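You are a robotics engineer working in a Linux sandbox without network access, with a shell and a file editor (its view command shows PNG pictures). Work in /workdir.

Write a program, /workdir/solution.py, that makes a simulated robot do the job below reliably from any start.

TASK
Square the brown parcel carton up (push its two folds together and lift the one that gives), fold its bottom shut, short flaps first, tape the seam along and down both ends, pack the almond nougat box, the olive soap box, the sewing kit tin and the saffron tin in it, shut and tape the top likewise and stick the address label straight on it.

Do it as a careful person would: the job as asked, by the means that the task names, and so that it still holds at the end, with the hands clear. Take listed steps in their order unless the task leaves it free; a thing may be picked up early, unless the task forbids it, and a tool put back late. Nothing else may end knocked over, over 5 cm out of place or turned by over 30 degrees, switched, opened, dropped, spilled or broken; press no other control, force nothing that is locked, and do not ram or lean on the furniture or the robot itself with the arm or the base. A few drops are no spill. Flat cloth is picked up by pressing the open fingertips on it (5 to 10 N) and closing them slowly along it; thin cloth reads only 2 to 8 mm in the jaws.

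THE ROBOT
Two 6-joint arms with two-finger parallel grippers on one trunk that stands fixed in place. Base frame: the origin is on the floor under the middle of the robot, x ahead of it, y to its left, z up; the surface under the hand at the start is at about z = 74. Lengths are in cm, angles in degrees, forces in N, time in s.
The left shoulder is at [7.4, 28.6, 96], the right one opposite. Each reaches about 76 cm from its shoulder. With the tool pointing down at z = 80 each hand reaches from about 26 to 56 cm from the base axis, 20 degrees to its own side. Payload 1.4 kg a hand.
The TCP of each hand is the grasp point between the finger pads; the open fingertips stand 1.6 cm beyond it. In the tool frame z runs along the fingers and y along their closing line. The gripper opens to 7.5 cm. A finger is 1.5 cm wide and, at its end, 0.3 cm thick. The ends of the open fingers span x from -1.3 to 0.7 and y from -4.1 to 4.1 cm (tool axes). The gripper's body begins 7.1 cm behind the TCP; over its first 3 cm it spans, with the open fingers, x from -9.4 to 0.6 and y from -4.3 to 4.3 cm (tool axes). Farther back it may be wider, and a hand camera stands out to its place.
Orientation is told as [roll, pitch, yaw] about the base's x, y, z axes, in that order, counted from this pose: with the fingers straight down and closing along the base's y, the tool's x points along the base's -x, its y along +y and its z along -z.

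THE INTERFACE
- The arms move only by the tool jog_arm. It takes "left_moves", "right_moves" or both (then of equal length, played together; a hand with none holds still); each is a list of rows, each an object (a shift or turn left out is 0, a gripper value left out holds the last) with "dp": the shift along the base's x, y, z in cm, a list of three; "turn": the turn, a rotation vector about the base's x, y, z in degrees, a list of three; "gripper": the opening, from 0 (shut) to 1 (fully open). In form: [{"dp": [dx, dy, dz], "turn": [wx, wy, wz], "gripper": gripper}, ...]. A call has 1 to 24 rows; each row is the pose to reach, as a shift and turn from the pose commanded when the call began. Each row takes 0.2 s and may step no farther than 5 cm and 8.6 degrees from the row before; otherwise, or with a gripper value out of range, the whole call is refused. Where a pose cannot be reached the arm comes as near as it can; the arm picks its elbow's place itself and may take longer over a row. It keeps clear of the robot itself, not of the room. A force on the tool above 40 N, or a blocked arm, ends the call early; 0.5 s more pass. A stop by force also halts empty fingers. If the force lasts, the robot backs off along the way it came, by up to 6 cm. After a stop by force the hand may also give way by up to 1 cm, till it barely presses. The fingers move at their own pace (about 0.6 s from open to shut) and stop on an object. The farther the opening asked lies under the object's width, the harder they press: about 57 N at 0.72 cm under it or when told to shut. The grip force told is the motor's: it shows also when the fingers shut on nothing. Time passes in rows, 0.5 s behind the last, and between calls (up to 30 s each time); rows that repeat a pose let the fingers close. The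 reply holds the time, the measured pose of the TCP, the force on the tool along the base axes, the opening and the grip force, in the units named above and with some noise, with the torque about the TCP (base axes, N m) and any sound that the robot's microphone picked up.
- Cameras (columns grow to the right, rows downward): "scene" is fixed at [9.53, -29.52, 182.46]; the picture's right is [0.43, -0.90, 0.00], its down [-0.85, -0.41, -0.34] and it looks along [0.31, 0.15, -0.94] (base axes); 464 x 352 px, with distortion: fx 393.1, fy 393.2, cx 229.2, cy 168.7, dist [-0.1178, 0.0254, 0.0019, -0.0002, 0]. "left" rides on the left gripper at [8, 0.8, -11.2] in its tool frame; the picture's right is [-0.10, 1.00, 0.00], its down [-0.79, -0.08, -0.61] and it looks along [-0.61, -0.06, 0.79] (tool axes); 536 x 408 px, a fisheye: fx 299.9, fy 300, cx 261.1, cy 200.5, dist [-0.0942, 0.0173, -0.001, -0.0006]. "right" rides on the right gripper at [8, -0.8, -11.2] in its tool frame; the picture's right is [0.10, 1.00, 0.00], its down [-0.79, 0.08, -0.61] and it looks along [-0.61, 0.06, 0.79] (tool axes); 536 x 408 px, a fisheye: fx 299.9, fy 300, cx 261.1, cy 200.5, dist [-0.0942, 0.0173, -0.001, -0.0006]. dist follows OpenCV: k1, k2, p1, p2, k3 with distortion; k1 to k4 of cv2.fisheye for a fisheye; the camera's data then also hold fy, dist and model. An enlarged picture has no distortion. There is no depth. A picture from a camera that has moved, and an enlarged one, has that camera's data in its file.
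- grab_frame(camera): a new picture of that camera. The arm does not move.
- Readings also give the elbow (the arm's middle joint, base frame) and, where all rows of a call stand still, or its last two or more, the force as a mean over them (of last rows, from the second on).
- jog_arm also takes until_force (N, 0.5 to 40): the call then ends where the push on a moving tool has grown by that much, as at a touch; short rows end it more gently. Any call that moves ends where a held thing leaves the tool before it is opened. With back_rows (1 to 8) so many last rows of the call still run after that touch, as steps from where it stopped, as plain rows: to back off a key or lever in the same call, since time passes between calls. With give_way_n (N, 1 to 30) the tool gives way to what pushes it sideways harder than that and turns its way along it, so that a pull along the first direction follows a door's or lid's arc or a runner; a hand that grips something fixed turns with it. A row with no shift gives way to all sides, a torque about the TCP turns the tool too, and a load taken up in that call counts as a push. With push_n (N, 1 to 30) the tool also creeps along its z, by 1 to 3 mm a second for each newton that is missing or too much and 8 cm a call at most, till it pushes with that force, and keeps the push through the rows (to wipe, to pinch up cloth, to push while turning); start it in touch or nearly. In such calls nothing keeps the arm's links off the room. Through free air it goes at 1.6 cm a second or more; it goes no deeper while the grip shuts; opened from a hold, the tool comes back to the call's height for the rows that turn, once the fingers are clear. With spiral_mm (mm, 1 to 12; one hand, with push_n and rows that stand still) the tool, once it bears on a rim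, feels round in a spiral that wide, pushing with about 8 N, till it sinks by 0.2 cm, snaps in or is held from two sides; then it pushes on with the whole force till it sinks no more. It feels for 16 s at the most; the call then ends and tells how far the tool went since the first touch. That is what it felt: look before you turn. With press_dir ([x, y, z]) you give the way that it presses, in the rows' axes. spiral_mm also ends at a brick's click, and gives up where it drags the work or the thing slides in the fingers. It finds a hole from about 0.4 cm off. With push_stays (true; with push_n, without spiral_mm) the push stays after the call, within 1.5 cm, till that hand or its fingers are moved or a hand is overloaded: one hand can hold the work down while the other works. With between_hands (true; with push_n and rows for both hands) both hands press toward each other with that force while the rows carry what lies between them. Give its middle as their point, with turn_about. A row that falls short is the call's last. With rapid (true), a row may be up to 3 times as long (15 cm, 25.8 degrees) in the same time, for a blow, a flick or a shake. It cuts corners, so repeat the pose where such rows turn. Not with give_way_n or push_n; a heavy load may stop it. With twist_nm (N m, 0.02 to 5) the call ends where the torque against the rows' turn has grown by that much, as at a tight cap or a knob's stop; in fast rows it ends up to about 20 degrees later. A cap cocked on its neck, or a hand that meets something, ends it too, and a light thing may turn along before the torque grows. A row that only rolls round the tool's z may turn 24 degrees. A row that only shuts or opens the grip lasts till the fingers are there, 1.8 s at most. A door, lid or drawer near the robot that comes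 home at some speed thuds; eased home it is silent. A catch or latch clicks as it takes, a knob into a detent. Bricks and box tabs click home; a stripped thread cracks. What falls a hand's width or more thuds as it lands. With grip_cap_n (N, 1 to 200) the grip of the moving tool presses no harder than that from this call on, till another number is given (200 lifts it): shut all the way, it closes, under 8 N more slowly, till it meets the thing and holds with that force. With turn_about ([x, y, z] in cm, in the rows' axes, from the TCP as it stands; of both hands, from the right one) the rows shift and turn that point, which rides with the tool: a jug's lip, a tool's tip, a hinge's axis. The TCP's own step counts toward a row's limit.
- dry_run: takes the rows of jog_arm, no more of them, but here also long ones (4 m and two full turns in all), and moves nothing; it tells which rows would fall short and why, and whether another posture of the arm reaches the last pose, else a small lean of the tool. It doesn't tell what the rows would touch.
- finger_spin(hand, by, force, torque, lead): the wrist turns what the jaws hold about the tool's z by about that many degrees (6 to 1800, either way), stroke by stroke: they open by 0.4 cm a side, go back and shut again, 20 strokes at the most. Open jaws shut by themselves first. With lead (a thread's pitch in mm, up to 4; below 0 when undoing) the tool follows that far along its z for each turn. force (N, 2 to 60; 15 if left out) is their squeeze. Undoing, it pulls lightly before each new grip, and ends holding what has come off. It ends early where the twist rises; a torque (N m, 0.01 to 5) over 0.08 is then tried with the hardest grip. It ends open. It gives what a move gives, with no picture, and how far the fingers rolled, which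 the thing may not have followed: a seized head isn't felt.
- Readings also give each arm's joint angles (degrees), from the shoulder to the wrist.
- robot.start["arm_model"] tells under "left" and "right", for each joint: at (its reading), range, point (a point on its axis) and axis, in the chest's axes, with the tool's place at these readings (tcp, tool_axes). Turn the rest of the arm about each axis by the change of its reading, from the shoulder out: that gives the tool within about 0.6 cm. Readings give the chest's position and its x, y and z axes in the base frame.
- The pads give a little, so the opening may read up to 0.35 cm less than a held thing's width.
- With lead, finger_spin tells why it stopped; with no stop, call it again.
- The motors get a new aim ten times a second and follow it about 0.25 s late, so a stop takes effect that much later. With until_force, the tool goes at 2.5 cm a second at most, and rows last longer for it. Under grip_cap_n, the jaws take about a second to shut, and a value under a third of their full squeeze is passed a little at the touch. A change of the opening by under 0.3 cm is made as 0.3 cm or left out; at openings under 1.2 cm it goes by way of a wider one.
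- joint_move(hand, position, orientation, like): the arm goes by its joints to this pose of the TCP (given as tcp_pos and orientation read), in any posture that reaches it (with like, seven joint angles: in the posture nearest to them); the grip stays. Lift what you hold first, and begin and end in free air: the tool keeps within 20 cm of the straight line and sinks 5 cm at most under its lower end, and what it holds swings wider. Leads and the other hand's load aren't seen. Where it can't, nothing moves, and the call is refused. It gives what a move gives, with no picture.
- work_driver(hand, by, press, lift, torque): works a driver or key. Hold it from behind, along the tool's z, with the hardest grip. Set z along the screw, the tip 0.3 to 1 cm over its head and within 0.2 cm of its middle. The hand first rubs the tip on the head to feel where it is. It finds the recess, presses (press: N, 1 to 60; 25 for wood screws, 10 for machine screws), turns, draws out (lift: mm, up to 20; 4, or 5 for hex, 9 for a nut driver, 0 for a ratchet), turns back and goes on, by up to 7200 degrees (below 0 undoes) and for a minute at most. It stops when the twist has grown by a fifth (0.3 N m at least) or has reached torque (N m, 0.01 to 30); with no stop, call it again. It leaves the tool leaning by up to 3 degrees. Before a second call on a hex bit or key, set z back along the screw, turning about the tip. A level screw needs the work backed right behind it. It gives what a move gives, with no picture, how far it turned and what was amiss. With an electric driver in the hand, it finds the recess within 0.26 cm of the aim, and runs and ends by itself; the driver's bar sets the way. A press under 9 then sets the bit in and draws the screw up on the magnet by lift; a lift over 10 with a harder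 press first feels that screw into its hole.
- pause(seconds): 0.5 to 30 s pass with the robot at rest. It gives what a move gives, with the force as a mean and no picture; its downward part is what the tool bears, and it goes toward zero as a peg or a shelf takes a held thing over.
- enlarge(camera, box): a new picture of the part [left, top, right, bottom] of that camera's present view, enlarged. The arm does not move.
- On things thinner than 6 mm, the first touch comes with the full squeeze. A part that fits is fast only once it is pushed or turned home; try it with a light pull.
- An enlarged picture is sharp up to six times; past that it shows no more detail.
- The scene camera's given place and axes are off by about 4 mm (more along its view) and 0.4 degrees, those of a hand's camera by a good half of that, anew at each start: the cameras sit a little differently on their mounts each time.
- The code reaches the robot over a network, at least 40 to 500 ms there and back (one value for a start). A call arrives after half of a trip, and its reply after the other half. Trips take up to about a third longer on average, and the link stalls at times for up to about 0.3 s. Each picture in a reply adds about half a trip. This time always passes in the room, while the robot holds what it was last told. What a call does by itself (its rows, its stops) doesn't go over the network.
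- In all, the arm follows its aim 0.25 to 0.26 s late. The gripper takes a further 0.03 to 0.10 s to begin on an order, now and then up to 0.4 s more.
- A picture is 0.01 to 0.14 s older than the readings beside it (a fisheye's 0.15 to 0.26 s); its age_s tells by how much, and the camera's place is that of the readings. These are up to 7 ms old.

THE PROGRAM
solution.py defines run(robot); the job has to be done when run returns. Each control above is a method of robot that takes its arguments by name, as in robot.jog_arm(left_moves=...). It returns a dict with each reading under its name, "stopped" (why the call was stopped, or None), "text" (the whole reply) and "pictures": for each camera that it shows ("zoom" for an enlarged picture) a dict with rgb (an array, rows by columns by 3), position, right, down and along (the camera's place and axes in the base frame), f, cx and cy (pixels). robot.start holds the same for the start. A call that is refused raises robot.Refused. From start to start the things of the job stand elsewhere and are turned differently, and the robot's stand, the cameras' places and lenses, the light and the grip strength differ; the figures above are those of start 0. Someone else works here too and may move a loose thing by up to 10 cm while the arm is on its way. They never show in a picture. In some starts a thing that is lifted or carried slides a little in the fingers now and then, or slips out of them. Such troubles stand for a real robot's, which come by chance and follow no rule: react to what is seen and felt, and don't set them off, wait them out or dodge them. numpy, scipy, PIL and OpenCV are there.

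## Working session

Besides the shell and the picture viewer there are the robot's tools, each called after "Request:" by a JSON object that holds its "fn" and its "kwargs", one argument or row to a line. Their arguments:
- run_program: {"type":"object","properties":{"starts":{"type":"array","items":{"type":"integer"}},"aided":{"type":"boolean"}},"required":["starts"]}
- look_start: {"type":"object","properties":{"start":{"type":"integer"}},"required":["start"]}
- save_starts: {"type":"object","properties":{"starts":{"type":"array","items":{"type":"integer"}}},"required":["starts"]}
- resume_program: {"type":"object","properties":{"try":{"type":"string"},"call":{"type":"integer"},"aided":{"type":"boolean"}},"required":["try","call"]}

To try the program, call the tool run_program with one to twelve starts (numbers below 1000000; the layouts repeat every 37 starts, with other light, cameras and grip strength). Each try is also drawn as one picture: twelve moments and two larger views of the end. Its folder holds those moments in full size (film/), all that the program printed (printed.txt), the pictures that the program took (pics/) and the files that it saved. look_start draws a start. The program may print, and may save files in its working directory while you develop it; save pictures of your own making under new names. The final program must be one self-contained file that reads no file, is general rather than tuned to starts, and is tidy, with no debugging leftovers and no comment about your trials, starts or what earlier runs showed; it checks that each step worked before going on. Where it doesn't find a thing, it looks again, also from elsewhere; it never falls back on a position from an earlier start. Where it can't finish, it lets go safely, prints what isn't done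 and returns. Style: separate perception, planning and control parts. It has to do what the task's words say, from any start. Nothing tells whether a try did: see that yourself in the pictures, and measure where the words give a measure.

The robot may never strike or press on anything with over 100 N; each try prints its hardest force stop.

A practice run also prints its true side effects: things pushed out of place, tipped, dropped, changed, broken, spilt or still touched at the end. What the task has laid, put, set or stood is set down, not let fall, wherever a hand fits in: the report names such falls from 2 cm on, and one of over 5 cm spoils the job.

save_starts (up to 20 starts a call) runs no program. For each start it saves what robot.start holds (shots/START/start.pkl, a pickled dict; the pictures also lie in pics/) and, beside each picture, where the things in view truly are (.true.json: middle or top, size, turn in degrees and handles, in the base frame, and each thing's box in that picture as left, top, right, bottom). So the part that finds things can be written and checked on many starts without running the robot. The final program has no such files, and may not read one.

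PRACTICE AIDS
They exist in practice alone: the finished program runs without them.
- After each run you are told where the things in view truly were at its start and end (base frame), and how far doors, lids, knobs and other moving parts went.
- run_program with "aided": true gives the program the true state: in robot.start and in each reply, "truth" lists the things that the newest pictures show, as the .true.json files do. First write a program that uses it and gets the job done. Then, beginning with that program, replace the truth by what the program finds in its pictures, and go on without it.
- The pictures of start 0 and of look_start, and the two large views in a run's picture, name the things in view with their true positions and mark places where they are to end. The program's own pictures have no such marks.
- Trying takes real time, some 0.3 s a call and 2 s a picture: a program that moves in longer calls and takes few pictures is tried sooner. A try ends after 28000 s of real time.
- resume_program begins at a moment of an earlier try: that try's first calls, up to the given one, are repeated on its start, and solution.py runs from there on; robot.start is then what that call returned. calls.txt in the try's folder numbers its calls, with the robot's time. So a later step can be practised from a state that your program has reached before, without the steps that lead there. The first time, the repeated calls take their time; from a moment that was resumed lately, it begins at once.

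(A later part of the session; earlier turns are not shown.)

```bash
cd /workdir; cat prog/f_eyes.py
```

```text
# ======================================================================================
# Looking: which pictures are taken, and what the room's record learns from them
# ======================================================================================

# The hand that handles each thing, the middle of the part of the table where it is sought, and that part's reach
HAUNTS = {"gun": ("left", (50, 27), (18, 16)), "label": ("left", (48, 45), (18, 14)), "flat": ("right", (42, -8), (16, 22)),
          **dict.fromkeys(GOODS, ("right", (46, -35), (28, 28)))}


class Eyes:
    """Takes pictures and keeps the room's record in step with what they show."""

    def __init__(self, arms):
        self.arms, self.room = arms, arms.room
        self.greys, self.mounts = {}, dict.fromkeys(("scene", *HANDS), pose())
        self.scene = self.look("scene")

    def prepared(self, camera, name):
        if name in HANDS:
            camera.T = self.arms.at(name) @ inv(self.arms.reading(name)) @ camera.T @ self.mounts[name]
        else:
            camera.T = self.mounts[name] @ camera.T
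        if name not in self.greys:
            self.greys[name] = grey_of(camera)
        camera.grey = self.greys[name]
        camera.hide(TRUNK)
        for hand in HANDS:
            camera.hide(limbs(hand, self.arms.at(hand), self.arms.opening(hand))[:3 if hand == name else None])
        return camera

    def look(self, name):
        return self.prepared(self.arms.look(name), name)

    def zoom(self, points, spare):
        """An enlarged scene picture of these points and of so many pixels around them."""
        pixels, size = self.scene.project(points), vec(*self.scene.rgb.shape[1::-1])
        box = *np.clip(pixels.min(axis=0) - spare, 0, size - 40), *np.clip(pixels.max(axis=0) + spare, 40, size)
        return self.prepared(self.arms.enlarge("scene", box), "scene")

    def look_at(self, hand, target, distance, *view):
        self.arms.travel({hand: plan_viewing(self.room, hand, target, distance, *view)}, grip={hand: 7.5})
        return self.look(hand)

    def note(self, name, T):
        if T is not None:
            self.room.put(name, T)
        return T

    # The things on the table

    def haunt(self, name):
        _, middle, reach = HAUNTS[name]
        if name == "label" and "gun" in self.room.poses:
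            middle, reach = self.room.poses["gun"][:2, 3] + (-2, 16), (14, 8)
        return level(*middle, TABLE, 0), reach

    def find(self, name, camera=None):
        """Seek a thing with the scene camera and, failing that, with a hand's camera from several places."""
        hand, (near, reach) = HAUNTS[name][0], self.haunt(name)
        camera = camera or self.zoom(apply(near, rectangle(*2 * vec(*reach) + np.abs(LOOKS[name].parts).max())), 8)
        spot = spot_gun if name == "gun" else spot_thing
        found = spot(camera, name, near, reach)
        if found is None and name == "gun":
            found = spot(self.look("scene"), name, level(44, 10, TABLE, 0), (26, 40))
        if found is not None:
            return self.note(name, found)
        for shift in ((0, 0), *CORNERS / 2):
            target = near[:3, 3] + (*np.multiply(shift, reach), 3)
            found = spot(self.look_at(hand, target, 30), name, pose(target), (14, 14))
            if found is not None:
                return self.note(name, found)
        raise Failure(f"the {name} is nowhere to be seen")

    def bounds(self, camera):
        room = self.room
        beside = room.poses["gun"][1, 3] if "gun" in room.poses else 22
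        room.near_edge, foot, end = find_bounds(camera, beside)
        room.things["leaflet"] = leaflet_blocks(foot, end)
        room.things["wall"] = [span((-40, beside + 25, 60), (120, 100, 170))]

    def survey(self):
        """Find the bounds of the workplace and all the things, from behind arms that hide as little as may be."""
        arms, room = self.arms, self.room
        for name in ("gun", "label"):
            self.note(name, spot_thing(self.scene, name, *self.haunt(name)))
        self.bounds(self.scene)
        arms.rests = {hand: plan_rest(room, hand, self.scene.T[:3, 3]) for hand in HANDS}
        arms.park()
        self.find("flat")
        self.calibrate()
        whole = self.look("scene")
        self.find("gun")
        self.bounds(whole)
        self.find("label")
        self.goods(GOODS)

    def goods(self, names):
        """Find these goods, and whatever else stands among them."""
        near, reach = self.haunt(NOUGAT)
        camera = self.zoom(apply(near, rectangle(*2 * vec(*reach))), 8)
        for name in names:
            self.find(name, camera)
        known = [apply(T, LOOKS[name].parts) for name, T in self.room.poses.items() if name in (*GOODS, "flat") and name in self.room.things]
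        self.room.things["clutter"] = find_clutter(camera, np.vstack(known))

    def calibrate(self):
        """Learn how the arms and the cameras are off, from many views of the flat carton while it lies still."""
        arms, room = self.arms, self.room
        for attempt in range(3):
            flat, views = self.flat(), []
            for hand in HANDS:
                for T in plan_inspection(room, hand, arms.balls(other(hand))):
                    with contextlib.suppress(Failure):
                        arms.travel({hand: T}, grip={hand: 0})
                    arms.wait(0.5)
                    camera = self.look(hand)
                    views.append((hand, arms.reading(hand), camera))
                arms.park()
            if np.less(apart(flat, self.flat()), (0.5, 1.5)).all():
                biases, mounts, flat, errors = calibrate_arms(views, flat)
                if len(errors) > 300 and np.median(errors) < 0.25:
                    break
        else:
            raise Failure("the cameras do not agree on where the flat carton lies")
        self.mounts = dict(mounts, scene=calibrate_scene(self.zoom(apply(flat, LOOKS["flat"].parts[0]), 20), flat))
        arms.allow_for(biases)
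        room.put("flat", flat)

    def flat(self):
        near = self.room.poses["flat"]
        found = spot_thing(self.zoom(apply(near, LOOKS["flat"].parts[0]), 35), "flat", near, (14, 14), 0.5)
        if found is None:
            self.arms.park()
            return self.find("flat")
        return self.note("flat", found)

    def flat_stays(self):
        """Whether what the arms leave in sight of the flat carton is still where it was."""
        near = self.room.poses["flat"]
        camera = self.zoom(apply(near, LOOKS["flat"].parts[0]), 35)
        seen, share, contrast = fit_thing(camera, "flat", seek_thing(camera, "flat", near, (14, 14), 0.5))
        if share < 0.2 or (contrast > 0.4 and np.less(apart(near, seen), (1.0, 3)).all()):
            return True
        self.arms.park()
        return np.less(apart(near, self.flat()), (1.0, 3)).all()

    def shows(self, name):
        """Whether the scene camera still shows a thing where it was."""
        near = self.room.poses[name]
        return spot_thing(self.zoom(apply(near, rectangle(24, 24)), 4), name, near, (4, 4)) is not None

    def close_look(self, hand, name):
        """The pose of a thing near where it was, as this hand's camera shows it; None if it does not."""
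        near = self.room.poses[name]
        part = f"{lay_of(near)} handle" if name == "gun" else name
        return self.note(name, spot_thing(self.look(hand), part, near, (12, 12), 0.3, 0.15))

    # The carton

    def carton(self, *hands, loose=(), close=False):
        """Park the hands (both, if none is named) and find the carton: first from afar, unless a close look is asked for
        or the scene camera stands too low to tell distances.

        The angles of loose flaps are taken as seen. Where the carton stands out poorly, two pictures have to agree."""
        self.arms.park(*hands)
        old, places = self.room.carton, []
        low = unit(self.scene.T[:3, 3] - old.T[:3, 3])[2] < sind(26)
        for attempt in (2, 3) if close else (2, 3, 0, 1) if low else (0, 1, 2, 3):
            camera = (self.zoom(outline(old)[:, :3], (14, 60)[attempt]) if attempt < 2 else
                      self.look_at("right", old.T[:3, 3], 38, (65, 45)[attempt - 2]))
            found, share, contrast = find_carton(camera, old, loose)
            agrees = any(np.less(apart(found.T, T), (1.0, 4)).all() for T in places)
            if share > 0.4 and contrast > (0.35 if agrees else 0.55):
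                self.room.carton = Carton(found.place, {**old.upper, **{side: found.upper[side] for side in loose}}, old.lower, found.skew)
                self.arms.park("right")
                return camera
            places.append(found.T)
        raise Failure("the carton is not to be seen as it should be")

    def flaps_stay(self, sides, usual):
        """Whether these flaps stay folded in about as far as creased ones usually do. If not, a close look decides."""
        for close in (False, True):
            self.room.carton.upper.update(dict.fromkeys(sides, usual))
            self.carton(loose=sides, close=close)
            upper = self.room.carton.upper
            upper.update({side: usual for side in sides if upper[side] > usual - 17})
            if all(upper[side] == usual for side in sides):
                return True
        return False

    def bottom_up(self, camera):
        """Whether the carton that was to be laid on its side still shows its tape on top."""
        standing = find_carton(camera, Carton((*self.room.carton.place[:3], 90), 90))[0]
        if np.sum(tape_on(camera, standing.T @ level(0, 0, TOP + CARD, 90), 20, 10) > 0.1) > 4:
            self.room.carton = Carton(standing.place, 90)
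            return True
        return False

    def seam_covered(self, close):
        """Whether most of the seam is in sight, and tape on all of that."""
        camera = self.carton(close=close)
        seam = tape_on(camera, self.room.carton.T @ level(0, 0, TOP, 90), LONG - 2, 18)
        return len(seam) > 12 and np.all(seam > np.maximum(0.6 * ndimage.median_filter(seam, 7, mode="mirror"), 0.05))

    def taped(self):
        """Whether tape lies all along the seam and down both ends."""
        if not self.seam_covered(False) and not self.seam_covered(True):
            return False
        carton = self.room.carton
        walls = {hand: carton.flap_frame(hand, 0) @ pose((CARD / 2, 0, -2.1), rot(EY, 90)) for hand in HANDS}
        self.arms.travel({hand: plan_viewing(self.room, hand, wall[:3, 3], 24, 40, yaw_of(-wall[:3, 2])) for hand, wall in walls.items()},
                         grip=dict.fromkeys(HANDS, 7.5))
        return all(np.all(tape_on(self.look(hand), wall, 2.6, 1) > 0.02) for hand, wall in walls.items())

    def packed(self, name):
        """Whether the right hand's camera shows this good in the carton."""
        plan = Plan(self.look("right"), self.room.carton.T, (SHORT / 2, LONG / 2), 0.2)
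        return np.sum(plan.evidence(**LOOKS[name].colours) > 0.6) * plan.cell ** 2 > 2

    def astray(self, name):
        """Whether the scene camera shows this good on the table."""
        self.arms.park()
        near, reach = level(44, -15, TABLE, 0), (30, 48)
        camera = self.zoom(apply(near, rectangle(*2 * vec(*reach))), 4)
        camera.hide([corner_balls(*block) for thing in ("gun", *GOODS) for block in self.room.things.get(thing, ())])
        found = spot_thing(camera, name, near, reach)
        if found is None or (np.abs(apply(inv(self.room.carton.T), found[:3, 3])[:2]) < (SHORT / 2, LONG / 2)).all():
            return False
        self.room.put(name, found)
        return True

    # Things in the left hand

    def gun_grip(self, grip, swing):
        """How the gun hangs in the fingers, if it may have slid in this grip and swung by about so many degrees."""
        tool = self.arms.at("left")
        gun, _, contrast = find_gun(self.look("left"), tool, grip, vec(1.5, 0.1, 0.1 + swing / 30, 1, swing, 1))
        seen = inv(gun) @ tool
        return pose((seen[0, 3], *grip[1:3, 3]), rot(EY, rotvec(seen[:3, :3])[1])) if contrast > 0.25 else grip

    def gun_hangs(self, grip):
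        """Whether the left hand's camera or the scene camera shows the gun hanging in this grip."""
        contrast = find_gun(self.look("left"), self.arms.at("left"), grip, vec(0.5, 0.1, 0.1, 1, 2, 1))[2]
        return contrast > 0.52 or self.sight_roller(grip, 5) is not None

    def sight_roller(self, grip, swing, height=None):
        """Where the scene camera sees the gun's roller; None if the gun is not well in sight."""
        tool = self.arms.at("left")
        camera = self.zoom(apply(tool @ inv(grip), HELD_GUN.reshape(-1, 3)), 22)
        gun, share, contrast = find_gun(camera, tool, grip, vec(0.3, 0.5, 0.4, 1.5, swing, 2), height)
        return apply(gun, ROLLER) if share > 0.25 and contrast > 0.25 else None

    def held_label(self, near):
        """The motion from this level pose to the label's in the hand; None if it is not in sight."""
        motion, share, contrast = find_held_label(self.zoom(apply(near, rectangle(22, 22, -3)), 6), near)
        if share < 0.75:
            motion, share, contrast = find_held_label(self.look_at("right", near[:3, 3] - 3 * EZ, 30), near)
        return motion if share > 0.5 and contrast > 0.45 else None

    def stuck_label(self, place):
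        """The label's pose on the parcel, near this one; None if no camera shows it there."""
        for attempt in range(2):
            camera = self.look_at("right", place[:3, 3], 28) if attempt else self.zoom(outline(self.room.carton)[:, :3], 14)
            seen, share, contrast = fit_thing(camera, "stuck", place)
            if share > 0.5 and contrast > 0.45 and apart(place, seen)[0] < 3.5:
                return seen
        return None
```

```bash
cd /workdir; cat prog/g_job.py | sed -n 1,420p
```

```text
# ======================================================================================
# The job, step by step
# ======================================================================================

# --------------------------------------------------------------------------------------
# Squaring up
# --------------------------------------------------------------------------------------

def pop(arms, eyes, place, firmness):
    """Push the folds together, lift the right one and push on till the carton gives. Returns its left fold, or None."""
    room = arms.room
    stays = False
    for attempt in range(4):
        flat = room.poses["flat"]
        offset = plan_fold_hold(room, flat)
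        arms.travel(beside_folds(flat, offset, 7), grip=dict.fromkeys(HANDS, 0))
        if stays or attempt == 3:
            break
        stays = eyes.flat_stays()
    yaw, left, place = yaw_of(flat[:3, 0]), apply(flat, (offset, FLAT / 2, 0)), place + offset * EX
    clear = left + max(TRUNK_FRONT + 2 - apply(flat, (-WALL / 2 - FLAP, -FLAT / 2, 0))[0], 0) * flat[:3, 0]

    def held(share, force, lift, leans, first=clear):
        turned, at = yaw * (1 - share), first + share * (place - first)
        return squeezing(at, at + FLAT * unit(FLAT * heading(turned - 90) + lift * EZ), force, turned, leans, (2, 2 * (lift == 0)))

    arms.move(together([beside_folds(flat, offset, z) for z in (1.5, 0.7, 0, -0.7)]), step=1.5)
    slope = 14 + 4 * firmness
    for way in ([held(0, 0, 0, (0, 0), left), held(0, 9, 0, (0, 4), left)], [held(0, 9, 0, (0, 8)), held(0, 9, 3, (0, slope))],
                [held(share, 9, 7, (29 * share ** 2, slope)) for share in (0, 0.25, 0.5, 0.75, 1)]):
        arms.move(together(way), step=1.5, turn=4.0)
        if abs(arms.span() - FLAT) > 3:
            bears = arms.aim["right"][1, 3] - arms.at("right")[1, 3] > 0.9 and arms.fingertip("right")[2] > TABLE + 2
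            return vec(*arms.fingertip("left")[:2], TABLE) if bears and abs(yaw) < 8 and 34 < arms.span() < FLAT else None
    widest = arms.span() + 0.06 * 9
    for force, leans in ((14, (33, 6)), (17, (38, -2)), (20, (42, -8)), (23, (45, -12)), (26, (47, -15)), (29, (49, -18)), (32, (51, -18))):
        stop = arms.move(together([held(1, force, 7.5, leans)]), step=2.0, turn=5.0, hold=0)
        width = arms.span() + 0.06 * force
        if stop or arms.span() < 36:
            break
        if width < widest - 0.6:
            return place
        widest = max(widest, width)
    return None


def press_over(arms, left, first, seconds):
    """Press the tube's corner well past square and hold it there, since the creases spring back."""
    arms.move({"right": [unfolding(left, angle, 0)["right"] for angle in range(first, 151, 5)]}, step=2)
    arms.wait(seconds)
    back = [unfolding(left, angle, 0)["right"] for angle in range(140, 79, -10)]
    arms.move({"right": back + [shifted(back[-1], (0, -8, 6))]}, step=2)


def square_up(arms, eyes):
    room = arms.room
    make_room(arms, eyes)
    start, end = squaring_places(room)
    for attempt in range(4):
        left = pop(arms, eyes, start, attempt)
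        if left is not None:
            break
        arms.move({hand: [shifted(arms.at(hand), 5 * EZ)] for hand in HANDS})
        eyes.flat()
    else:
        raise Failure("the flat carton does not give")
    room.take("flat")
    forces = [(28, 18), (33, 10), (40, 6), (50, 4)] + [(angle, 3 if angle < 90 else 1.5) for angle in range(55, 101, 5)]
    shift = vec(np.clip(left[0], end[0] - 3, end[0] + 3), *end[1:]) - left
    arms.move(together([unfolding(left + np.clip((angle - 50) / 45, 0, 1) * shift, angle, force) for angle, force in forces]), step=2)
    left = left + shift
    off = shifted(arms.aim["left"], (0, 4, 2))
    arms.move({"left": [off, shifted(off, (-2, 5, 8)), pose((34, end[1] + 24, 97), down(0, 0, -20))]}, hold=0)
    press_over(arms, left, 105, 25)
    room.carton = Carton((end[0], end[1] - LONG / 2, 0, 0))
    for attempt in range(3):
        eyes.carton()
        corner = 90 - room.carton.skew
        if corner > 89.5 or attempt == 2:
            break
        left = vec(*room.carton.place[:2], TABLE) + (LONG + SHORT * cosd(corner)) / 2 * EY
        arms.travel({"right": shifted(unfolding(left, corner, 0)["right"], (0, -5, 3))})
        press_over(arms, left, int(corner), 45)
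    if not 80 < corner < 105:
        raise Failure("the carton does not stay square")


# --------------------------------------------------------------------------------------
# Moving the carton
# --------------------------------------------------------------------------------------

def carry(arms, place):
    """Pinch the far flap, raise the carton by it if it lies, and stand it at this place."""
    room, lying = arms.room, arms.room.carton.place[3] < 45
    cartons = glide(room.carton, place, 10 if lying else 5)
    before, *way, after = plan_carry(room, cartons, arms.balls("left")[SHOULDER])
    lifted = [arms.bearing("right", shifted(T, 0.8 * EZ), [(1.2 * EZ, carton.T[:3, 3])]) for T, carton in zip(way, cartons)]
    arms.make_way("right", [before, *way])
    arms.travel({"right": before}, grip={"right": 6.0})
    arms.move({"right": way[:1]}, step=1.5)
    if lying:
        arms.grip("right", 0, 4, hold=6)
        if arms.opening("right") < 0.15:
            arms.grip("right", 6.0)
            arms.move({"right": [before]})
            return
        arms.move({"right": lifted[1:4]}, step=1.2, turn=4.0)
    arms.grip("right", 0, 35, hold=5)
    arms.move({"right": lifted[3 * lying:]}, step=2.0, turn=4.0)
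    arms.move({"right": [shifted(way[-1], -0.3 * EZ)]}, step=0.6)
    room.carton = cartons[-1]
    arms.grip("right", 3.5)
    arms.move({"right": [after]})


def stand_at(arms, eyes, place, leeway=1.0):
    for attempt in range(4):
        astray = arms.room.carton.place - place
        if max(np.hypot(*astray[:2]), abs(astray[2]) / 2) < leeway + 0.5 * attempt and astray[3] == 0:
            return
        carry(arms, place - (attempt > 0) * 0.5 * np.clip(astray, -3, 3) * (1, 1, 1, 0))
        eyes.carton()
    if arms.room.carton.place[3] < 45:
        raise Failure("the carton does not stand up")


def swing_over(arms, aside):
    """Lift the carton between two fingertips, this far off its middle, so that it swings over; set it down on its side."""
    room, first = arms.room, arms.room.carton
    last = Carton(first.place * (1, 1, 0.5, 0) + (4, 0, 0, 0), 0, 90)
    last = last.moved(free_place(room, last, 2.5))
    start, end = apply(first.T, (-aside, 0, 0.2)), apply(last.T, (aside, 0, -0.2))
    aloft = vec(*end[:2], TABLE + 21)
    hold = plan_end_holds(room, [(start, first), (aloft, last), (end, last)])
    arms.travel(hold(start, first.yaw, 0, 3), grip=dict.fromkeys(HANDS, 0))
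    arms.move(together([hold(start, first.yaw, force) for force in (0, 7, 15)] + [hold(start + 1.5 * EZ, first.yaw, 15)]),
              step=1.0, turn=3, grip_cap_n=200)
    if abs(arms.span() - LONG) > 2:
        arms.move(together([hold(start, first.yaw, 0), hold(start, first.yaw, 0, 4)]), step=1.2, turn=3)
    else:
        arms.move(together([hold(aloft + 0.7 * (start - aloft) * (1, 1, 0), first.yaw, 15), hold(aloft, last.yaw, 15)]), step=1.2, hold=3)
        arms.move(together([hold(end + 3 * EZ, last.yaw, 15), hold(end, last.yaw, 15)]), step=1.0)
        arms.move(together([hold(end, last.yaw, 0), hold(end, last.yaw, 0, 3)]), step=1.2, turn=3)
        room.carton = last


def lay_down(arms, eyes):
    for aside in (5.0, 4.5, 5.5, 5.0):
        swing_over(arms, aside)
        if not eyes.bottom_up(eyes.carton()) and arms.room.carton.lower:
            return
        settle(arms, eyes, 1.5)
    raise Failure("the carton does not swing over")


def slide(arms, eyes, place):
    """Slide the carton, once it is stiff, to this place between two fingertips."""
    room = arms.room
    stations = [(apply(carton.T, (0, 0, 1.5)), carton) for carton in glide(room.carton, place, 5)]
    hold, way = plan_end_holds(room, stations[::2]), [(middle, carton.yaw) for middle, carton in stations]
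    arms.travel(hold(*way[0], 0, 3), grip=dict.fromkeys(HANDS, 0))
    arms.move(together([hold(*way[0], 0)] + [hold(*station, 9) for station in way]), step=1.2, turn=3, hold=2, grip_cap_n=200)
    arms.move(together([hold(*way[-1], 0), hold(*way[-1], 0, 3)]), step=1.2, turn=3)
    room.carton = room.carton.moved(place)
    eyes.carton()


def settle(arms, eyes, leeway):
    """Slide the carton back to the work spot if it has strayed and has less room where it is."""
    room = arms.room
    spot, spares = work_spot(room, room.carton.lower), Workplace(room, room.carton.lower).spares
    for attempt in range(2):
        astray = room.carton.place - spot
        cramped = min(spares(room.carton.place)) < min(*spares(spot), 1.0) - leeway / 2
        if max(np.hypot(*astray[:2]), abs(astray[2]) / 2.5) < (1 + attempt / 2) * leeway * (1 if cramped else 2.5):
            return
        slide(arms, eyes, spot)


def slide_round(arms, eyes, yaw, leeway):
    """Slide the carton round till it is turned by about this much. It lags a little behind the fingertips."""
    room = arms.room
    for attempt in range(2):
        x, y, now, tilt = room.carton.place
        if abs(now - yaw) > leeway:
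            slide(arms, eyes, free_place(room, room.carton.moved((x, y, yaw, tilt)), 4) + (0, 0, 5 * np.sign(yaw - now), 0))


# --------------------------------------------------------------------------------------
# Folding
# --------------------------------------------------------------------------------------

SHORT_FLAPS, LONG_FLAPS = dict(left="left", right="right"), dict(left="near", right="far")
OUTSIDE, TWISTED, SPRING_BACK = -27, 50, 0.6
SHORT_REST, LONG_REST = 95, 53  # the angles to which folded flaps spring back


class Folding:
    """Bends two opposite flaps in, one with each hand."""

    def __init__(self, arms, sides, last):
        self.arms, self.sides, self.carton = arms, sides, arms.room.carton
        self.rests = {hand: self.carton.upper[side] or -5 for hand, side in sides.items()}
        first = OUTSIDE + max(0, min(self.rests.values()))
        self.styles = plan_creasing(arms.room, sides, first, last)
        arms.travel({hand: self.bending(hand, first) for hand in HANDS}, grip=dict.fromkeys(HANDS, 0))

    def bending(self, hand, angle):
        side = self.sides[hand]
        return creasing(self.carton, hand, side, self.styles[hand], angle, crease_force(side, angle, self.rests[hand]))

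    def backed(self, hand, angle):
        """Commands with which one hand bends its flap and the other takes that push up, low on its own."""
        backer = other(hand)
        push = crease_force(self.sides[hand], angle, self.rests[hand]) * cosd(angle)
        stands = self.rests[backer] + 1.5 * push
        return {hand: self.bending(hand, angle),
                backer: creasing(self.carton, backer, self.sides[backer], self.styles[backer], stands, push / cosd(stands), True)}

    def break_creases(self):
        for hand in HANDS[::-1]:
            angles = [angle for angle in (-18, -5, 4, 12, 20, 30, 40, 50, 60) if angle > self.rests[hand] - 16]
            self.arms.move(together([self.backed(hand, angle) for angle in angles]), step=1.2, turn=4.0)
            self.rests[hand] = 30
            self.arms.move(together([self.backed(hand, angle) for angle in (45, 30, 20)]), step=1.5, turn=4.0, hold=0)

    def bend(self, first, last, hands=HANDS):
        self.arms.move({hand: [self.bending(hand, angle) for angle in range(first, last + 1, 10)] for hand in hands},
                       step=1.2, turn=4.0)
        self.carton.upper.update({self.sides[hand]: last for hand in hands})

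    def let_go(self, rest, hands=HANDS):
        self.rests.update(dict.fromkeys(hands, rest))
        ways = {hand: [self.bending(hand, angle) for angle in range(self.carton.upper[self.sides[hand]] - 10, rest - 26, -10)]
                for hand in hands}
        self.arms.move({hand: way + [shifted(way[-1], 3 * EZ)] for hand, way in ways.items()}, step=2.5)
        self.carton.upper.update({self.sides[hand]: rest for hand in hands})


def fold_long_flaps(arms, eyes):
    for attempt in range(3):
        settle(arms, eyes, 1.5)
        folding = Folding(arms, LONG_FLAPS, 100)
        folding.bend(20, 100)
        arms.wait(8)
        folding.let_go(LONG_REST)
        if eyes.flaps_stay(("near", "far"), LONG_REST):
            return settle(arms, eyes, 1.0)
    raise Failure("the long flaps do not stay folded")


def twist_in(arms, eyes, hand, side, last):
    """Pinch a flap and turn it in till its crease has given. Unlike a push, that neither shifts nor flattens the carton."""
    room, torque = arms.room, 2.25 * (LONG + SHORT - SIDES[side][1])
    for deeper in (0, 1, 0, 1.5):
        carton = room.carton
        grip = plan_twisting(room, hand, side, last, arms.balls(other(hand)))
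        grip = (*grip[:2], grip[2] - deeper, grip[3])
        arms.travel({hand: twisting(carton, hand, side, grip, 0, off=6)}, grip={hand: 4.5})
        arms.move({hand: [twisting(carton, hand, side, grip, 0)]}, step=1.5)
        arms.grip(hand, 0, 200, hold=4)
        pinched = arms.holds(hand, CARD)
        if pinched:
            arms.move({hand: [twisting(carton, hand, side, grip, angle, torque) for angle in np.linspace(10, last, 5)]}, step=1.2, turn=4.0, hold=8)
            pinched, carton.upper[side] = arms.holds(hand, CARD), round(SPRING_BACK * last)
            arms.move({hand: [twisting(carton, hand, side, grip, carton.upper[side])]}, step=1.2, turn=4.0)
        arms.grip(hand, 2.5)
        arms.move({hand: [twisting(carton, hand, side, grip, carton.upper[side], off=6)]})
        if pinched:
            return
        carton.upper[side] = 0
        eyes.carton(hand)
    raise Failure(f"the {side} flap slips from the fingers")


def start_short_flaps(arms, eyes):
    for side in ("right", "left"):
        twist_in(arms, eyes, "left", side, 45)
        eyes.carton()
    if arms.room.carton.lower:
        settle(arms, eyes, 1.5)
    folding = Folding(arms, SHORT_FLAPS, 140)
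    folding.break_creases()
    return folding


def fold_bottom(arms, eyes):
    stand_at(arms, eyes, work_spot(arms.room, 0), 2.5)
    folding = start_short_flaps(arms, eyes)
    for attempt in range(3):
        folding.bend(20, 140)
        arms.wait(8)
        folding.let_go(SHORT_REST)
        if eyes.flaps_stay(("left", "right"), SHORT_REST):
            break
        folding = Folding(arms, SHORT_FLAPS, 140)
    else:
        raise Failure("the short flaps do not stay folded")
    for side in ("far", "near"):
        twist_in(arms, eyes, "right", side, TWISTED)
        eyes.carton()
    fold_long_flaps(arms, eyes)


def fold_top(arms, eyes):
    """The goods keep the left short flap from being folded over, so a finger holds it under the long ones."""
    room = arms.room
    eyes.carton()
    folding = start_short_flaps(arms, eyes)
    folding.bend(20, 110)
    folding.bend(120, 140, ["right"])
    arms.wait(10)
    folding.let_go(SHORT_REST, ["right"])
    for side in ("far", "near"):
        arms.move({"left": [holding(room.carton, 7)]}, step=1.2, turn=4.0)
        eyes.carton("right")
        twist_in(arms, eyes, "right", side, TWISTED)
    free = shifted(holding(room.carton), 2 * EZ)
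    arms.move({"left": [free, shifted(free, 4 * EZ + 3 * room.carton.outward("left"))]}, step=2)
    room.carton.upper["left"] = 90
    eyes.carton()
    fold_long_flaps(arms, eyes)


# --------------------------------------------------------------------------------------
# Taping
# --------------------------------------------------------------------------------------

def hover(arms, eyes, hand, name, plan):
    """Bring a hand over a thing and look at it, from there or else from afar, till the thing is where it was thought to be."""
    confirmed = False
    for attempt in range(6):
        expected, (above, at, opening) = arms.room.poses[name], plan()
        arms.travel({hand: above}, grip={hand: opening})
        seen = eyes.close_look(hand, name)
        if seen is None and confirmed:
            return above, at, opening
        if seen is None:
            arms.park()
            confirmed = np.less(apart(expected, eyes.find(name)), (1.5, 8)).all()
        elif np.less(apart(expected, seen), (1.5, 8)).all():
            return seen @ inv(expected) @ above, seen @ inv(expected) @ at, opening
    raise Failure(f"the {name} does not stay in sight")


def pick(arms, eyes, hand, name, plan, width, force):
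    """Close a hand on a thing, which may be moved up to the last. Returns the poses above it and at it."""
    for attempt in range(5):
        above, at, opening = hover(arms, eyes, hand, name, plan)
        expected = arms.room.poses[name]
        arms.move({hand: [above, at]}, step=1.5, hold=2, until_force=20)
        seen = eyes.close_look(hand, name)
        slack = (opening - width) / 2 + 0.3
        if arms.at(hand)[2, 3] < at[2, 3] + 0.9 and (seen is None or np.less(apart(expected, seen), (1 + slack, 14)).all()):
            arms.grip(hand, 0, force, hold=5)
            if arms.holds(hand, width):
                arms.room.put(name, expected)
                return above, at
            arms.grip(hand, opening)
        arms.move({hand: [above]})
    raise Failure(f"the {name} does not come into the hand")


def make_room(arms, eyes):
    """Slide the gun aside a little if it lies too near to where the carton will stand."""
    room, shift = arms.room, plan_gun_shift(arms.room)
    if shift is None:
        return
    first = room.poses["gun"]
    above, at = pick(arms, eyes, "left", "gun", lambda: plan_gun_hold(room, -7), HANDLE_WIDTH, 40)
    shift = shift * (apart(first, room.poses["gun"])[0] < 2)
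    arms.move({"left": [shifted(at, shift)]}, step=0.7, hold=2)
    arms.grip("left", 5.5)
    arms.move({"left": [shifted(above, shift)]})
    room.put("gun", shifted(room.poses["gun"], shift))
    eyes.close_look("left", "gun")


def lift_gun(arms, eyes, along, turn, height, droops):
    """Lift the gun as it lies, in the hardest grip, and allow for its drooping by these angles. Returns the grip."""
    at = pick(arms, eyes, "left", "gun", lambda: plan_gun_hold(arms.room, along, turn), HANDLE_WIDTH, 200)[1]
    grip = inv(arms.room.take("gun")) @ at
    arms.carrying("left", np.vstack([placed(pose(R=rot(EY, -droop)) @ inv(grip), WHOLE_GUN) for droop in droops]),
                  (GUN_WEIGHT, apply(inv(grip), GUN_MIDDLE)))
    arms.move({"left": [arms.bearing("left", within_reach("left", shifted(at, up * EZ), 4)) for up in (5, height)]}, step=1.5)
    return grip


def turn_gun(arms, eyes, place):
    """Lay the fallen gun down at this place, holding it the other way round than for work."""
    at = place @ lift_gun(arms, eyes, -8.5, 180 - working_turn(place), 7, [0])
    arms.travel({"left": shifted(at, 7 * EZ)})
    if arms.holds("left", HANDLE_WIDTH):
        arms.move({"left": [arms.bearing("left", shifted(at, EZ)), at]}, step=1.0, hold=2)
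        arms.grip("left", 5.5)
        arms.move({"left": [shifted(at, 7 * EZ)]})
        arms.room.put("gun", place)


def swing_gun(arms, eyes):
    """Take the gun lightly by the end of its handle and let it swing down as the hand tips up."""
    room = arms.room
    at = pick(arms, eyes, "left", "gun", lambda: plan_gun_hold(room, SWING_HOLD), HANDLE_WIDTH, 15)[1]
    lay, first_lean = room.take("gun"), math.degrees(math.asin(np.hypot(*at[:2, 2])))
    if room.gun_home is None or (apart(lay, room.gun_home)[0] > 5 and not room.gun_fell):
        room.gun_home = lay
    first, last = vec(*at[:2, 3], yaw_of(lay[:3, 0])), vec(54, apply(room.gun_home, HANDLE)[1], yaw_of(room.gun_home[:3, 0]))
    way = []
    for share, z, lean, force in ((0, 82, 0, 2), (0.1, 91, 10, 2), (0.3, 99, 30, 3), (0.5, 106, 55, 4), (0.8, 111, 90, 4), (1, 116, 118, 4)):
        x, y, yaw = first + (share, share, min(1.6 * share, 1)) * (last - first)
        way.append(at_handle(vec(x, y, z), yaw, max(lean, first_lean), force))
    arms.move({"left": way[:3]}, step=1.5, turn=4)
    arms.carrying("left", weight=(GUN_WEIGHT, np.zeros(3)))
    if arms.holds("left", HANDLE_WIDTH) and arms.move({"left": way[3:]}, step=1.5, turn=4, hold=3):
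        arms.move({"left": way[-1:]}, step=1.5, turn=4, hold=3)


def take_gun(arms, eyes):
```

```bash
cd /workdir; cat prog/b_things.py; sed -n '/^def gun_layers/,/^def find_bounds/p' prog/c_see.py | head -80
```

```text
# ======================================================================================
# The things of the job. A block is a (frame, half sizes) pair, a ball (x, y, z, radius)
# ======================================================================================

def block(T, size):
    return T, np.asarray(size, float) / 2


def span(low, high):
    return block(pose((vec(*low) + vec(*high)) / 2), vec(*high) - vec(*low))


def placed(T, balls):
    return np.column_stack([apply(T, balls[:, :3]), balls[:, 3]])


def corner_balls(T, half):
    return placed(T, np.array(list(itertools.product(*zip(-half, half), [0]))))


def level(x, y, z, yaw):
    return pose((x, y, z), rot(EZ, yaw))


LONG, SHORT, WALL, FLAP, CARD, FLAT = 24.35, 17.35, 10.1, 8.5, 0.35, 41.2
TOP, END = WALL / 2 + CARD, (LONG + CARD) / 2
SIDES = {"left": (EY, LONG), "right": (-EY, LONG), "far": (EX, SHORT), "near": (-EX, SHORT)}


class Carton:
    """The squared carton. Its frame lies amid the walls, y along the long ones, z along the tube.

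    place is (x, y, yaw, tilt): at tilt 0 it lies with its +z end to the robot, at 90 it stands.
    upper and lower hold how far the flaps at its +z and -z ends are folded in (90: shut),
    skew by how much the tube falls short of square."""

    def __init__(self, place, upper=0.0, lower=0.0, skew=0.0):
        self.place, self.lower, self.skew = vec(*place), lower, skew
        self.upper = dict(upper) if isinstance(upper, dict) else dict.fromkeys(SIDES, upper)
        x, y, self.yaw, tilt = self.place
        height = (SHORT + CARD) / 2 * cosd(tilt) + (TOP if lower else WALL / 2 + FLAP) * sind(tilt)
        self.T = pose((x, y, TABLE + height), rot(EZ, self.yaw) @ rot(EY, tilt - 90))

    def moved(self, place):
        return Carton(place, self.upper, self.lower, self.skew)

    def folded(self, **angles):
        return Carton(self.place, {**self.upper, **angles}, self.lower, self.skew)

    def shut(self):
        return Carton(self.place, 90, self.lower)

    def outward(self, side):
        return self.T[:3, :3] @ SIDES[side][0]

    def flap_frame(self, side, angle, end=1):
        """Frame on a flap's crease: z along the flap, x out of its outer face."""
        out, across = SIDES[side]
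        x, z = out * cosd(angle) + end * EZ * sind(angle), end * EZ * cosd(angle) - out * sind(angle)
        axes, shear = np.column_stack([x, np.cross(z, x), z]), rot(EZ, -self.skew)
        if side in ("near", "far"):
            return self.T @ pose(shear @ out * across / 2 + end * EZ * TOP, axes)
        return self.T @ pose(out * across / 2 + end * EZ * WALL / 2, shear @ axes)

    def blocks(self, without=()):
        found = []
        for side, (out, across) in SIDES.items():
            width = LONG + SHORT - across
            found.append(block(self.flap_frame(side, 0) @ pose((0, 0, -WALL / 2)), (CARD, width, WALL)))
            flaps = [self.flap_frame(side, self.lower, -1)] + [self.flap_frame(side, self.upper[side])] * (side not in without)
            found += [block(frame @ pose((0, 0, FLAP / 2)), (CARD, width, FLAP)) for frame in flaps]
        return found


# The tape gun's frame has x from the handle to the roller and z along the roller.
ROLLER, ROLLER_RADIUS, ROLL, HANDLE = vec(14.1, -5.1, 0), 1.25, vec(3.7, 0.9, 0), vec(-9.0, -1.7, 0)
GUN_WEIGHT, GUN_MIDDLE, GUN_HEIGHT, HANDLE_WIDTH = 4.0, vec(2, 0, 0), 5.8, 2.2
# It lies on its side plate; after a fall the plate may be on top, or the gun may stand on its roll and its handle's end.
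GUN_LAYS = {"gun": pose((0, 0, GUN_HEIGHT / 2)), "upturned": pose((0, 0, 2.7), rot(EY, -4) @ rot(EX, 180)),
            "on edge": pose((0, 0, 4.95), rot(EY, -20) @ rot(EX, -90))}
GUN_BODY = np.array([(x, -1.7, 0, 1.6) for x in (-11, -8, -5)] + [(-14.2, -1.7, 0, 2.2), (9.5, -4, 0, 2.9)]
                    + [(3.7 + 3.4 * cosd(a), 0.9 + 3.4 * sind(a), z, 2.0) for a in range(0, 360, 45) for z in (-0.9, 0.9)])
WHOLE_GUN = np.vstack([GUN_BODY, (*ROLLER, 2.6)])


def lay_of(gun):
    return "on edge" if abs(gun[2, 2]) < 0.5 else "gun" if gun[2, 2] > 0 else "upturned"


def gun_blocks(gun):
    return [block(gun @ pose(middle), size) for middle, size in
            ((HANDLE, (13, 3, 3)), (ROLL, (11, 11, GUN_HEIGHT)), ((12, -3.5, 0), (7, 6, GUN_HEIGHT)))]


# A good's frame lies in its middle, y along its length.
NOUGAT, SOAP, SEWING, SAFFRON = "almond nougat box", "olive soap box", "sewing kit tin", "saffron tin"
GOODS = {NOUGAT: (5.0, 12.5, 2.6), SOAP: (5.4, 8.5, 3.4), SEWING: (5.6, 9.2, 2.4), SAFFRON: (4.6, 6.6, 2.4)}

# The label's frame lies in its middle, x along its length away from the end that overhangs the feeder.
LABEL, FEEDER_HEIGHT = vec(11.4, 7.6), 7.5


def feeder_blocks(label):
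    return [block(label @ pose((2.7, 0, -FEEDER_HEIGHT / 2 - 0.1)), (11.8, 12, FEEDER_HEIGHT))]


LEAFLET_LEAN = 32.0


def leaflet_blocks(foot, end):
    """The leaflets that lean back behind the work, from the left end of their foot on to the right."""
    return [block(pose((foot, end - 50, TABLE), rot(EY, LEAFLET_LEAN)) @ pose((5, 0, 15.5)), (10, 100, 31.5))]


TRUNK_FRONT = 17.0


class Room:
    """What is known to stand around: lists of blocks by name, the poses of loose things, and the carton."""

    def __init__(self):
        self.things = {"table": [span((17, -120, 60), (120, 80, TABLE))],
                       "trunk": [span((-20, -52, 60), (TRUNK_FRONT, 52, 86)), span((-20, -5, 60), (0.7, 5, 170))],
                       "wall": [span((-40, 42, 60), (120, 90, 170))]}
        self.poses, self.carton, self.near_edge = {}, None, 17.0
        self.gun_home, self.gun_fell = None, False

    def put(self, name, T):
        self.poses[name] = T
        self.things[name] = ([block(T, GOODS[name])] if name in GOODS else gun_blocks(T) if name == "gun" else
                             feeder_blocks(T) if name == "label" else [block(T, (WALL + 2 * FLAP, FLAT, 2))])

    def take(self, name):
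        self.things.pop(name, None)
        return self.poses[name]

    def blocks(self, without=()):
        found = [b for name, blocks in self.things.items() if name not in without for b in blocks]
        if self.carton is not None and "carton" not in without:
            found += self.carton.blocks(without)
        return found
def gun_layers(camera, gun):
    """Which of the gun's parts lie in front of which, as this camera sees it."""
    side = apply(inv(gun), camera.T[:3, 3])[2]
    return vec(0, 0, 0, 0, *np.where((side > 2.5, side < -2.5, side < -2.9), (1, 1, 2), -1))


def spot_gun(camera, name, near, reach):
    """The same for a gun that may have fallen: it may be turned any way and lie on any side. Handle and roll have to show."""
    found, best = None, 0.0
    for look, lay in GUN_LAYS.items():
        rough = seek_thing(camera, look, pose(near[:3, 3]) @ lay, reach, turned=180)
        plan, layers = plan_around(camera, apply(rough, GUN_SHAPE), TABLE + 4, 0.2), gun_layers(camera, rough)
        evidence = [plan.evidence(**colours) for colours in GUN_SHADES]

        def moved(values):
            return shifted(turn_about(rough[:3, 3], EZ, values[2]), (*values[:2], 0)) @ rough

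        def score(values):
            return plan.score(apply(moved(values), GUN_SHAPE), evidence, 0.3, layers)

        values = climb(score, (0, 0, 0), (0.8, 0.8, 4), 3)
        handle, roll = (plan.match(part[None], plan.evidence(**colours))
                        for part, colours in zip(apply(moved(values), GUN_PARTS), (dict(red=1.0), GUN_COLOURS)))
        DBG.append((look, moved(values), score(values), handle, roll))
        if score(values) > best and min(handle) > 0.4 and roll[0] > 0.4 and roll[1] > 0.1:
            found, best = moved(values), score(values)
    return found


def find_clutter(camera, known):
    """Blocks for the small things that stand among the goods, other than these known parts."""
    plans = [Plan(camera, pose((46, -48, TABLE + z)), (28, 22), 0.3) for z in (0.3, 3.4)]
    taken = np.all([plan.seen & (plan.colours["table"] < 0.4) & ~ndimage.binary_dilation(plan.draw(known) > 0, iterations=2)
                    for plan in plans], axis=0)
    numbers, count = ndimage.label(ndimage.binary_opening(taken, np.ones((3, 3))))
    outlines = [cv2.minAreaRect(plans[0].points[numbers == k + 1][:, :2].astype(np.float32)) for k in range(count)]
    return [block(level(*middle, TABLE + 2.8, yaw), (*size, 5.6)) for middle, size, yaw in outlines if 4 < np.prod(size) < 90]


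def steepest(plan, axis, width):
    """The point along an axis of a map beyond which it is most greener than before, over this width."""
    greenness = np.clip(plan.tints @ unit(PALETTE["table"][0]), 0, 0.2)
    counts = plan.sure * (plan.colours["table"] + plan.colours["grey"])
    window = np.ones(round(width / plan.cell))
    means = (np.convolve((greenness * counts).sum(axis=1 - axis), window, "valid") + 0.1 * len(window)) \
        / (np.convolve(counts.sum(axis=1 - axis), window, "valid") + len(window))
    return np.moveaxis(plan.points, axis, 0)[np.argmax(means[len(window):] - means[:-len(window)]) + len(window), 0]


def find_bounds(camera, beside):
```

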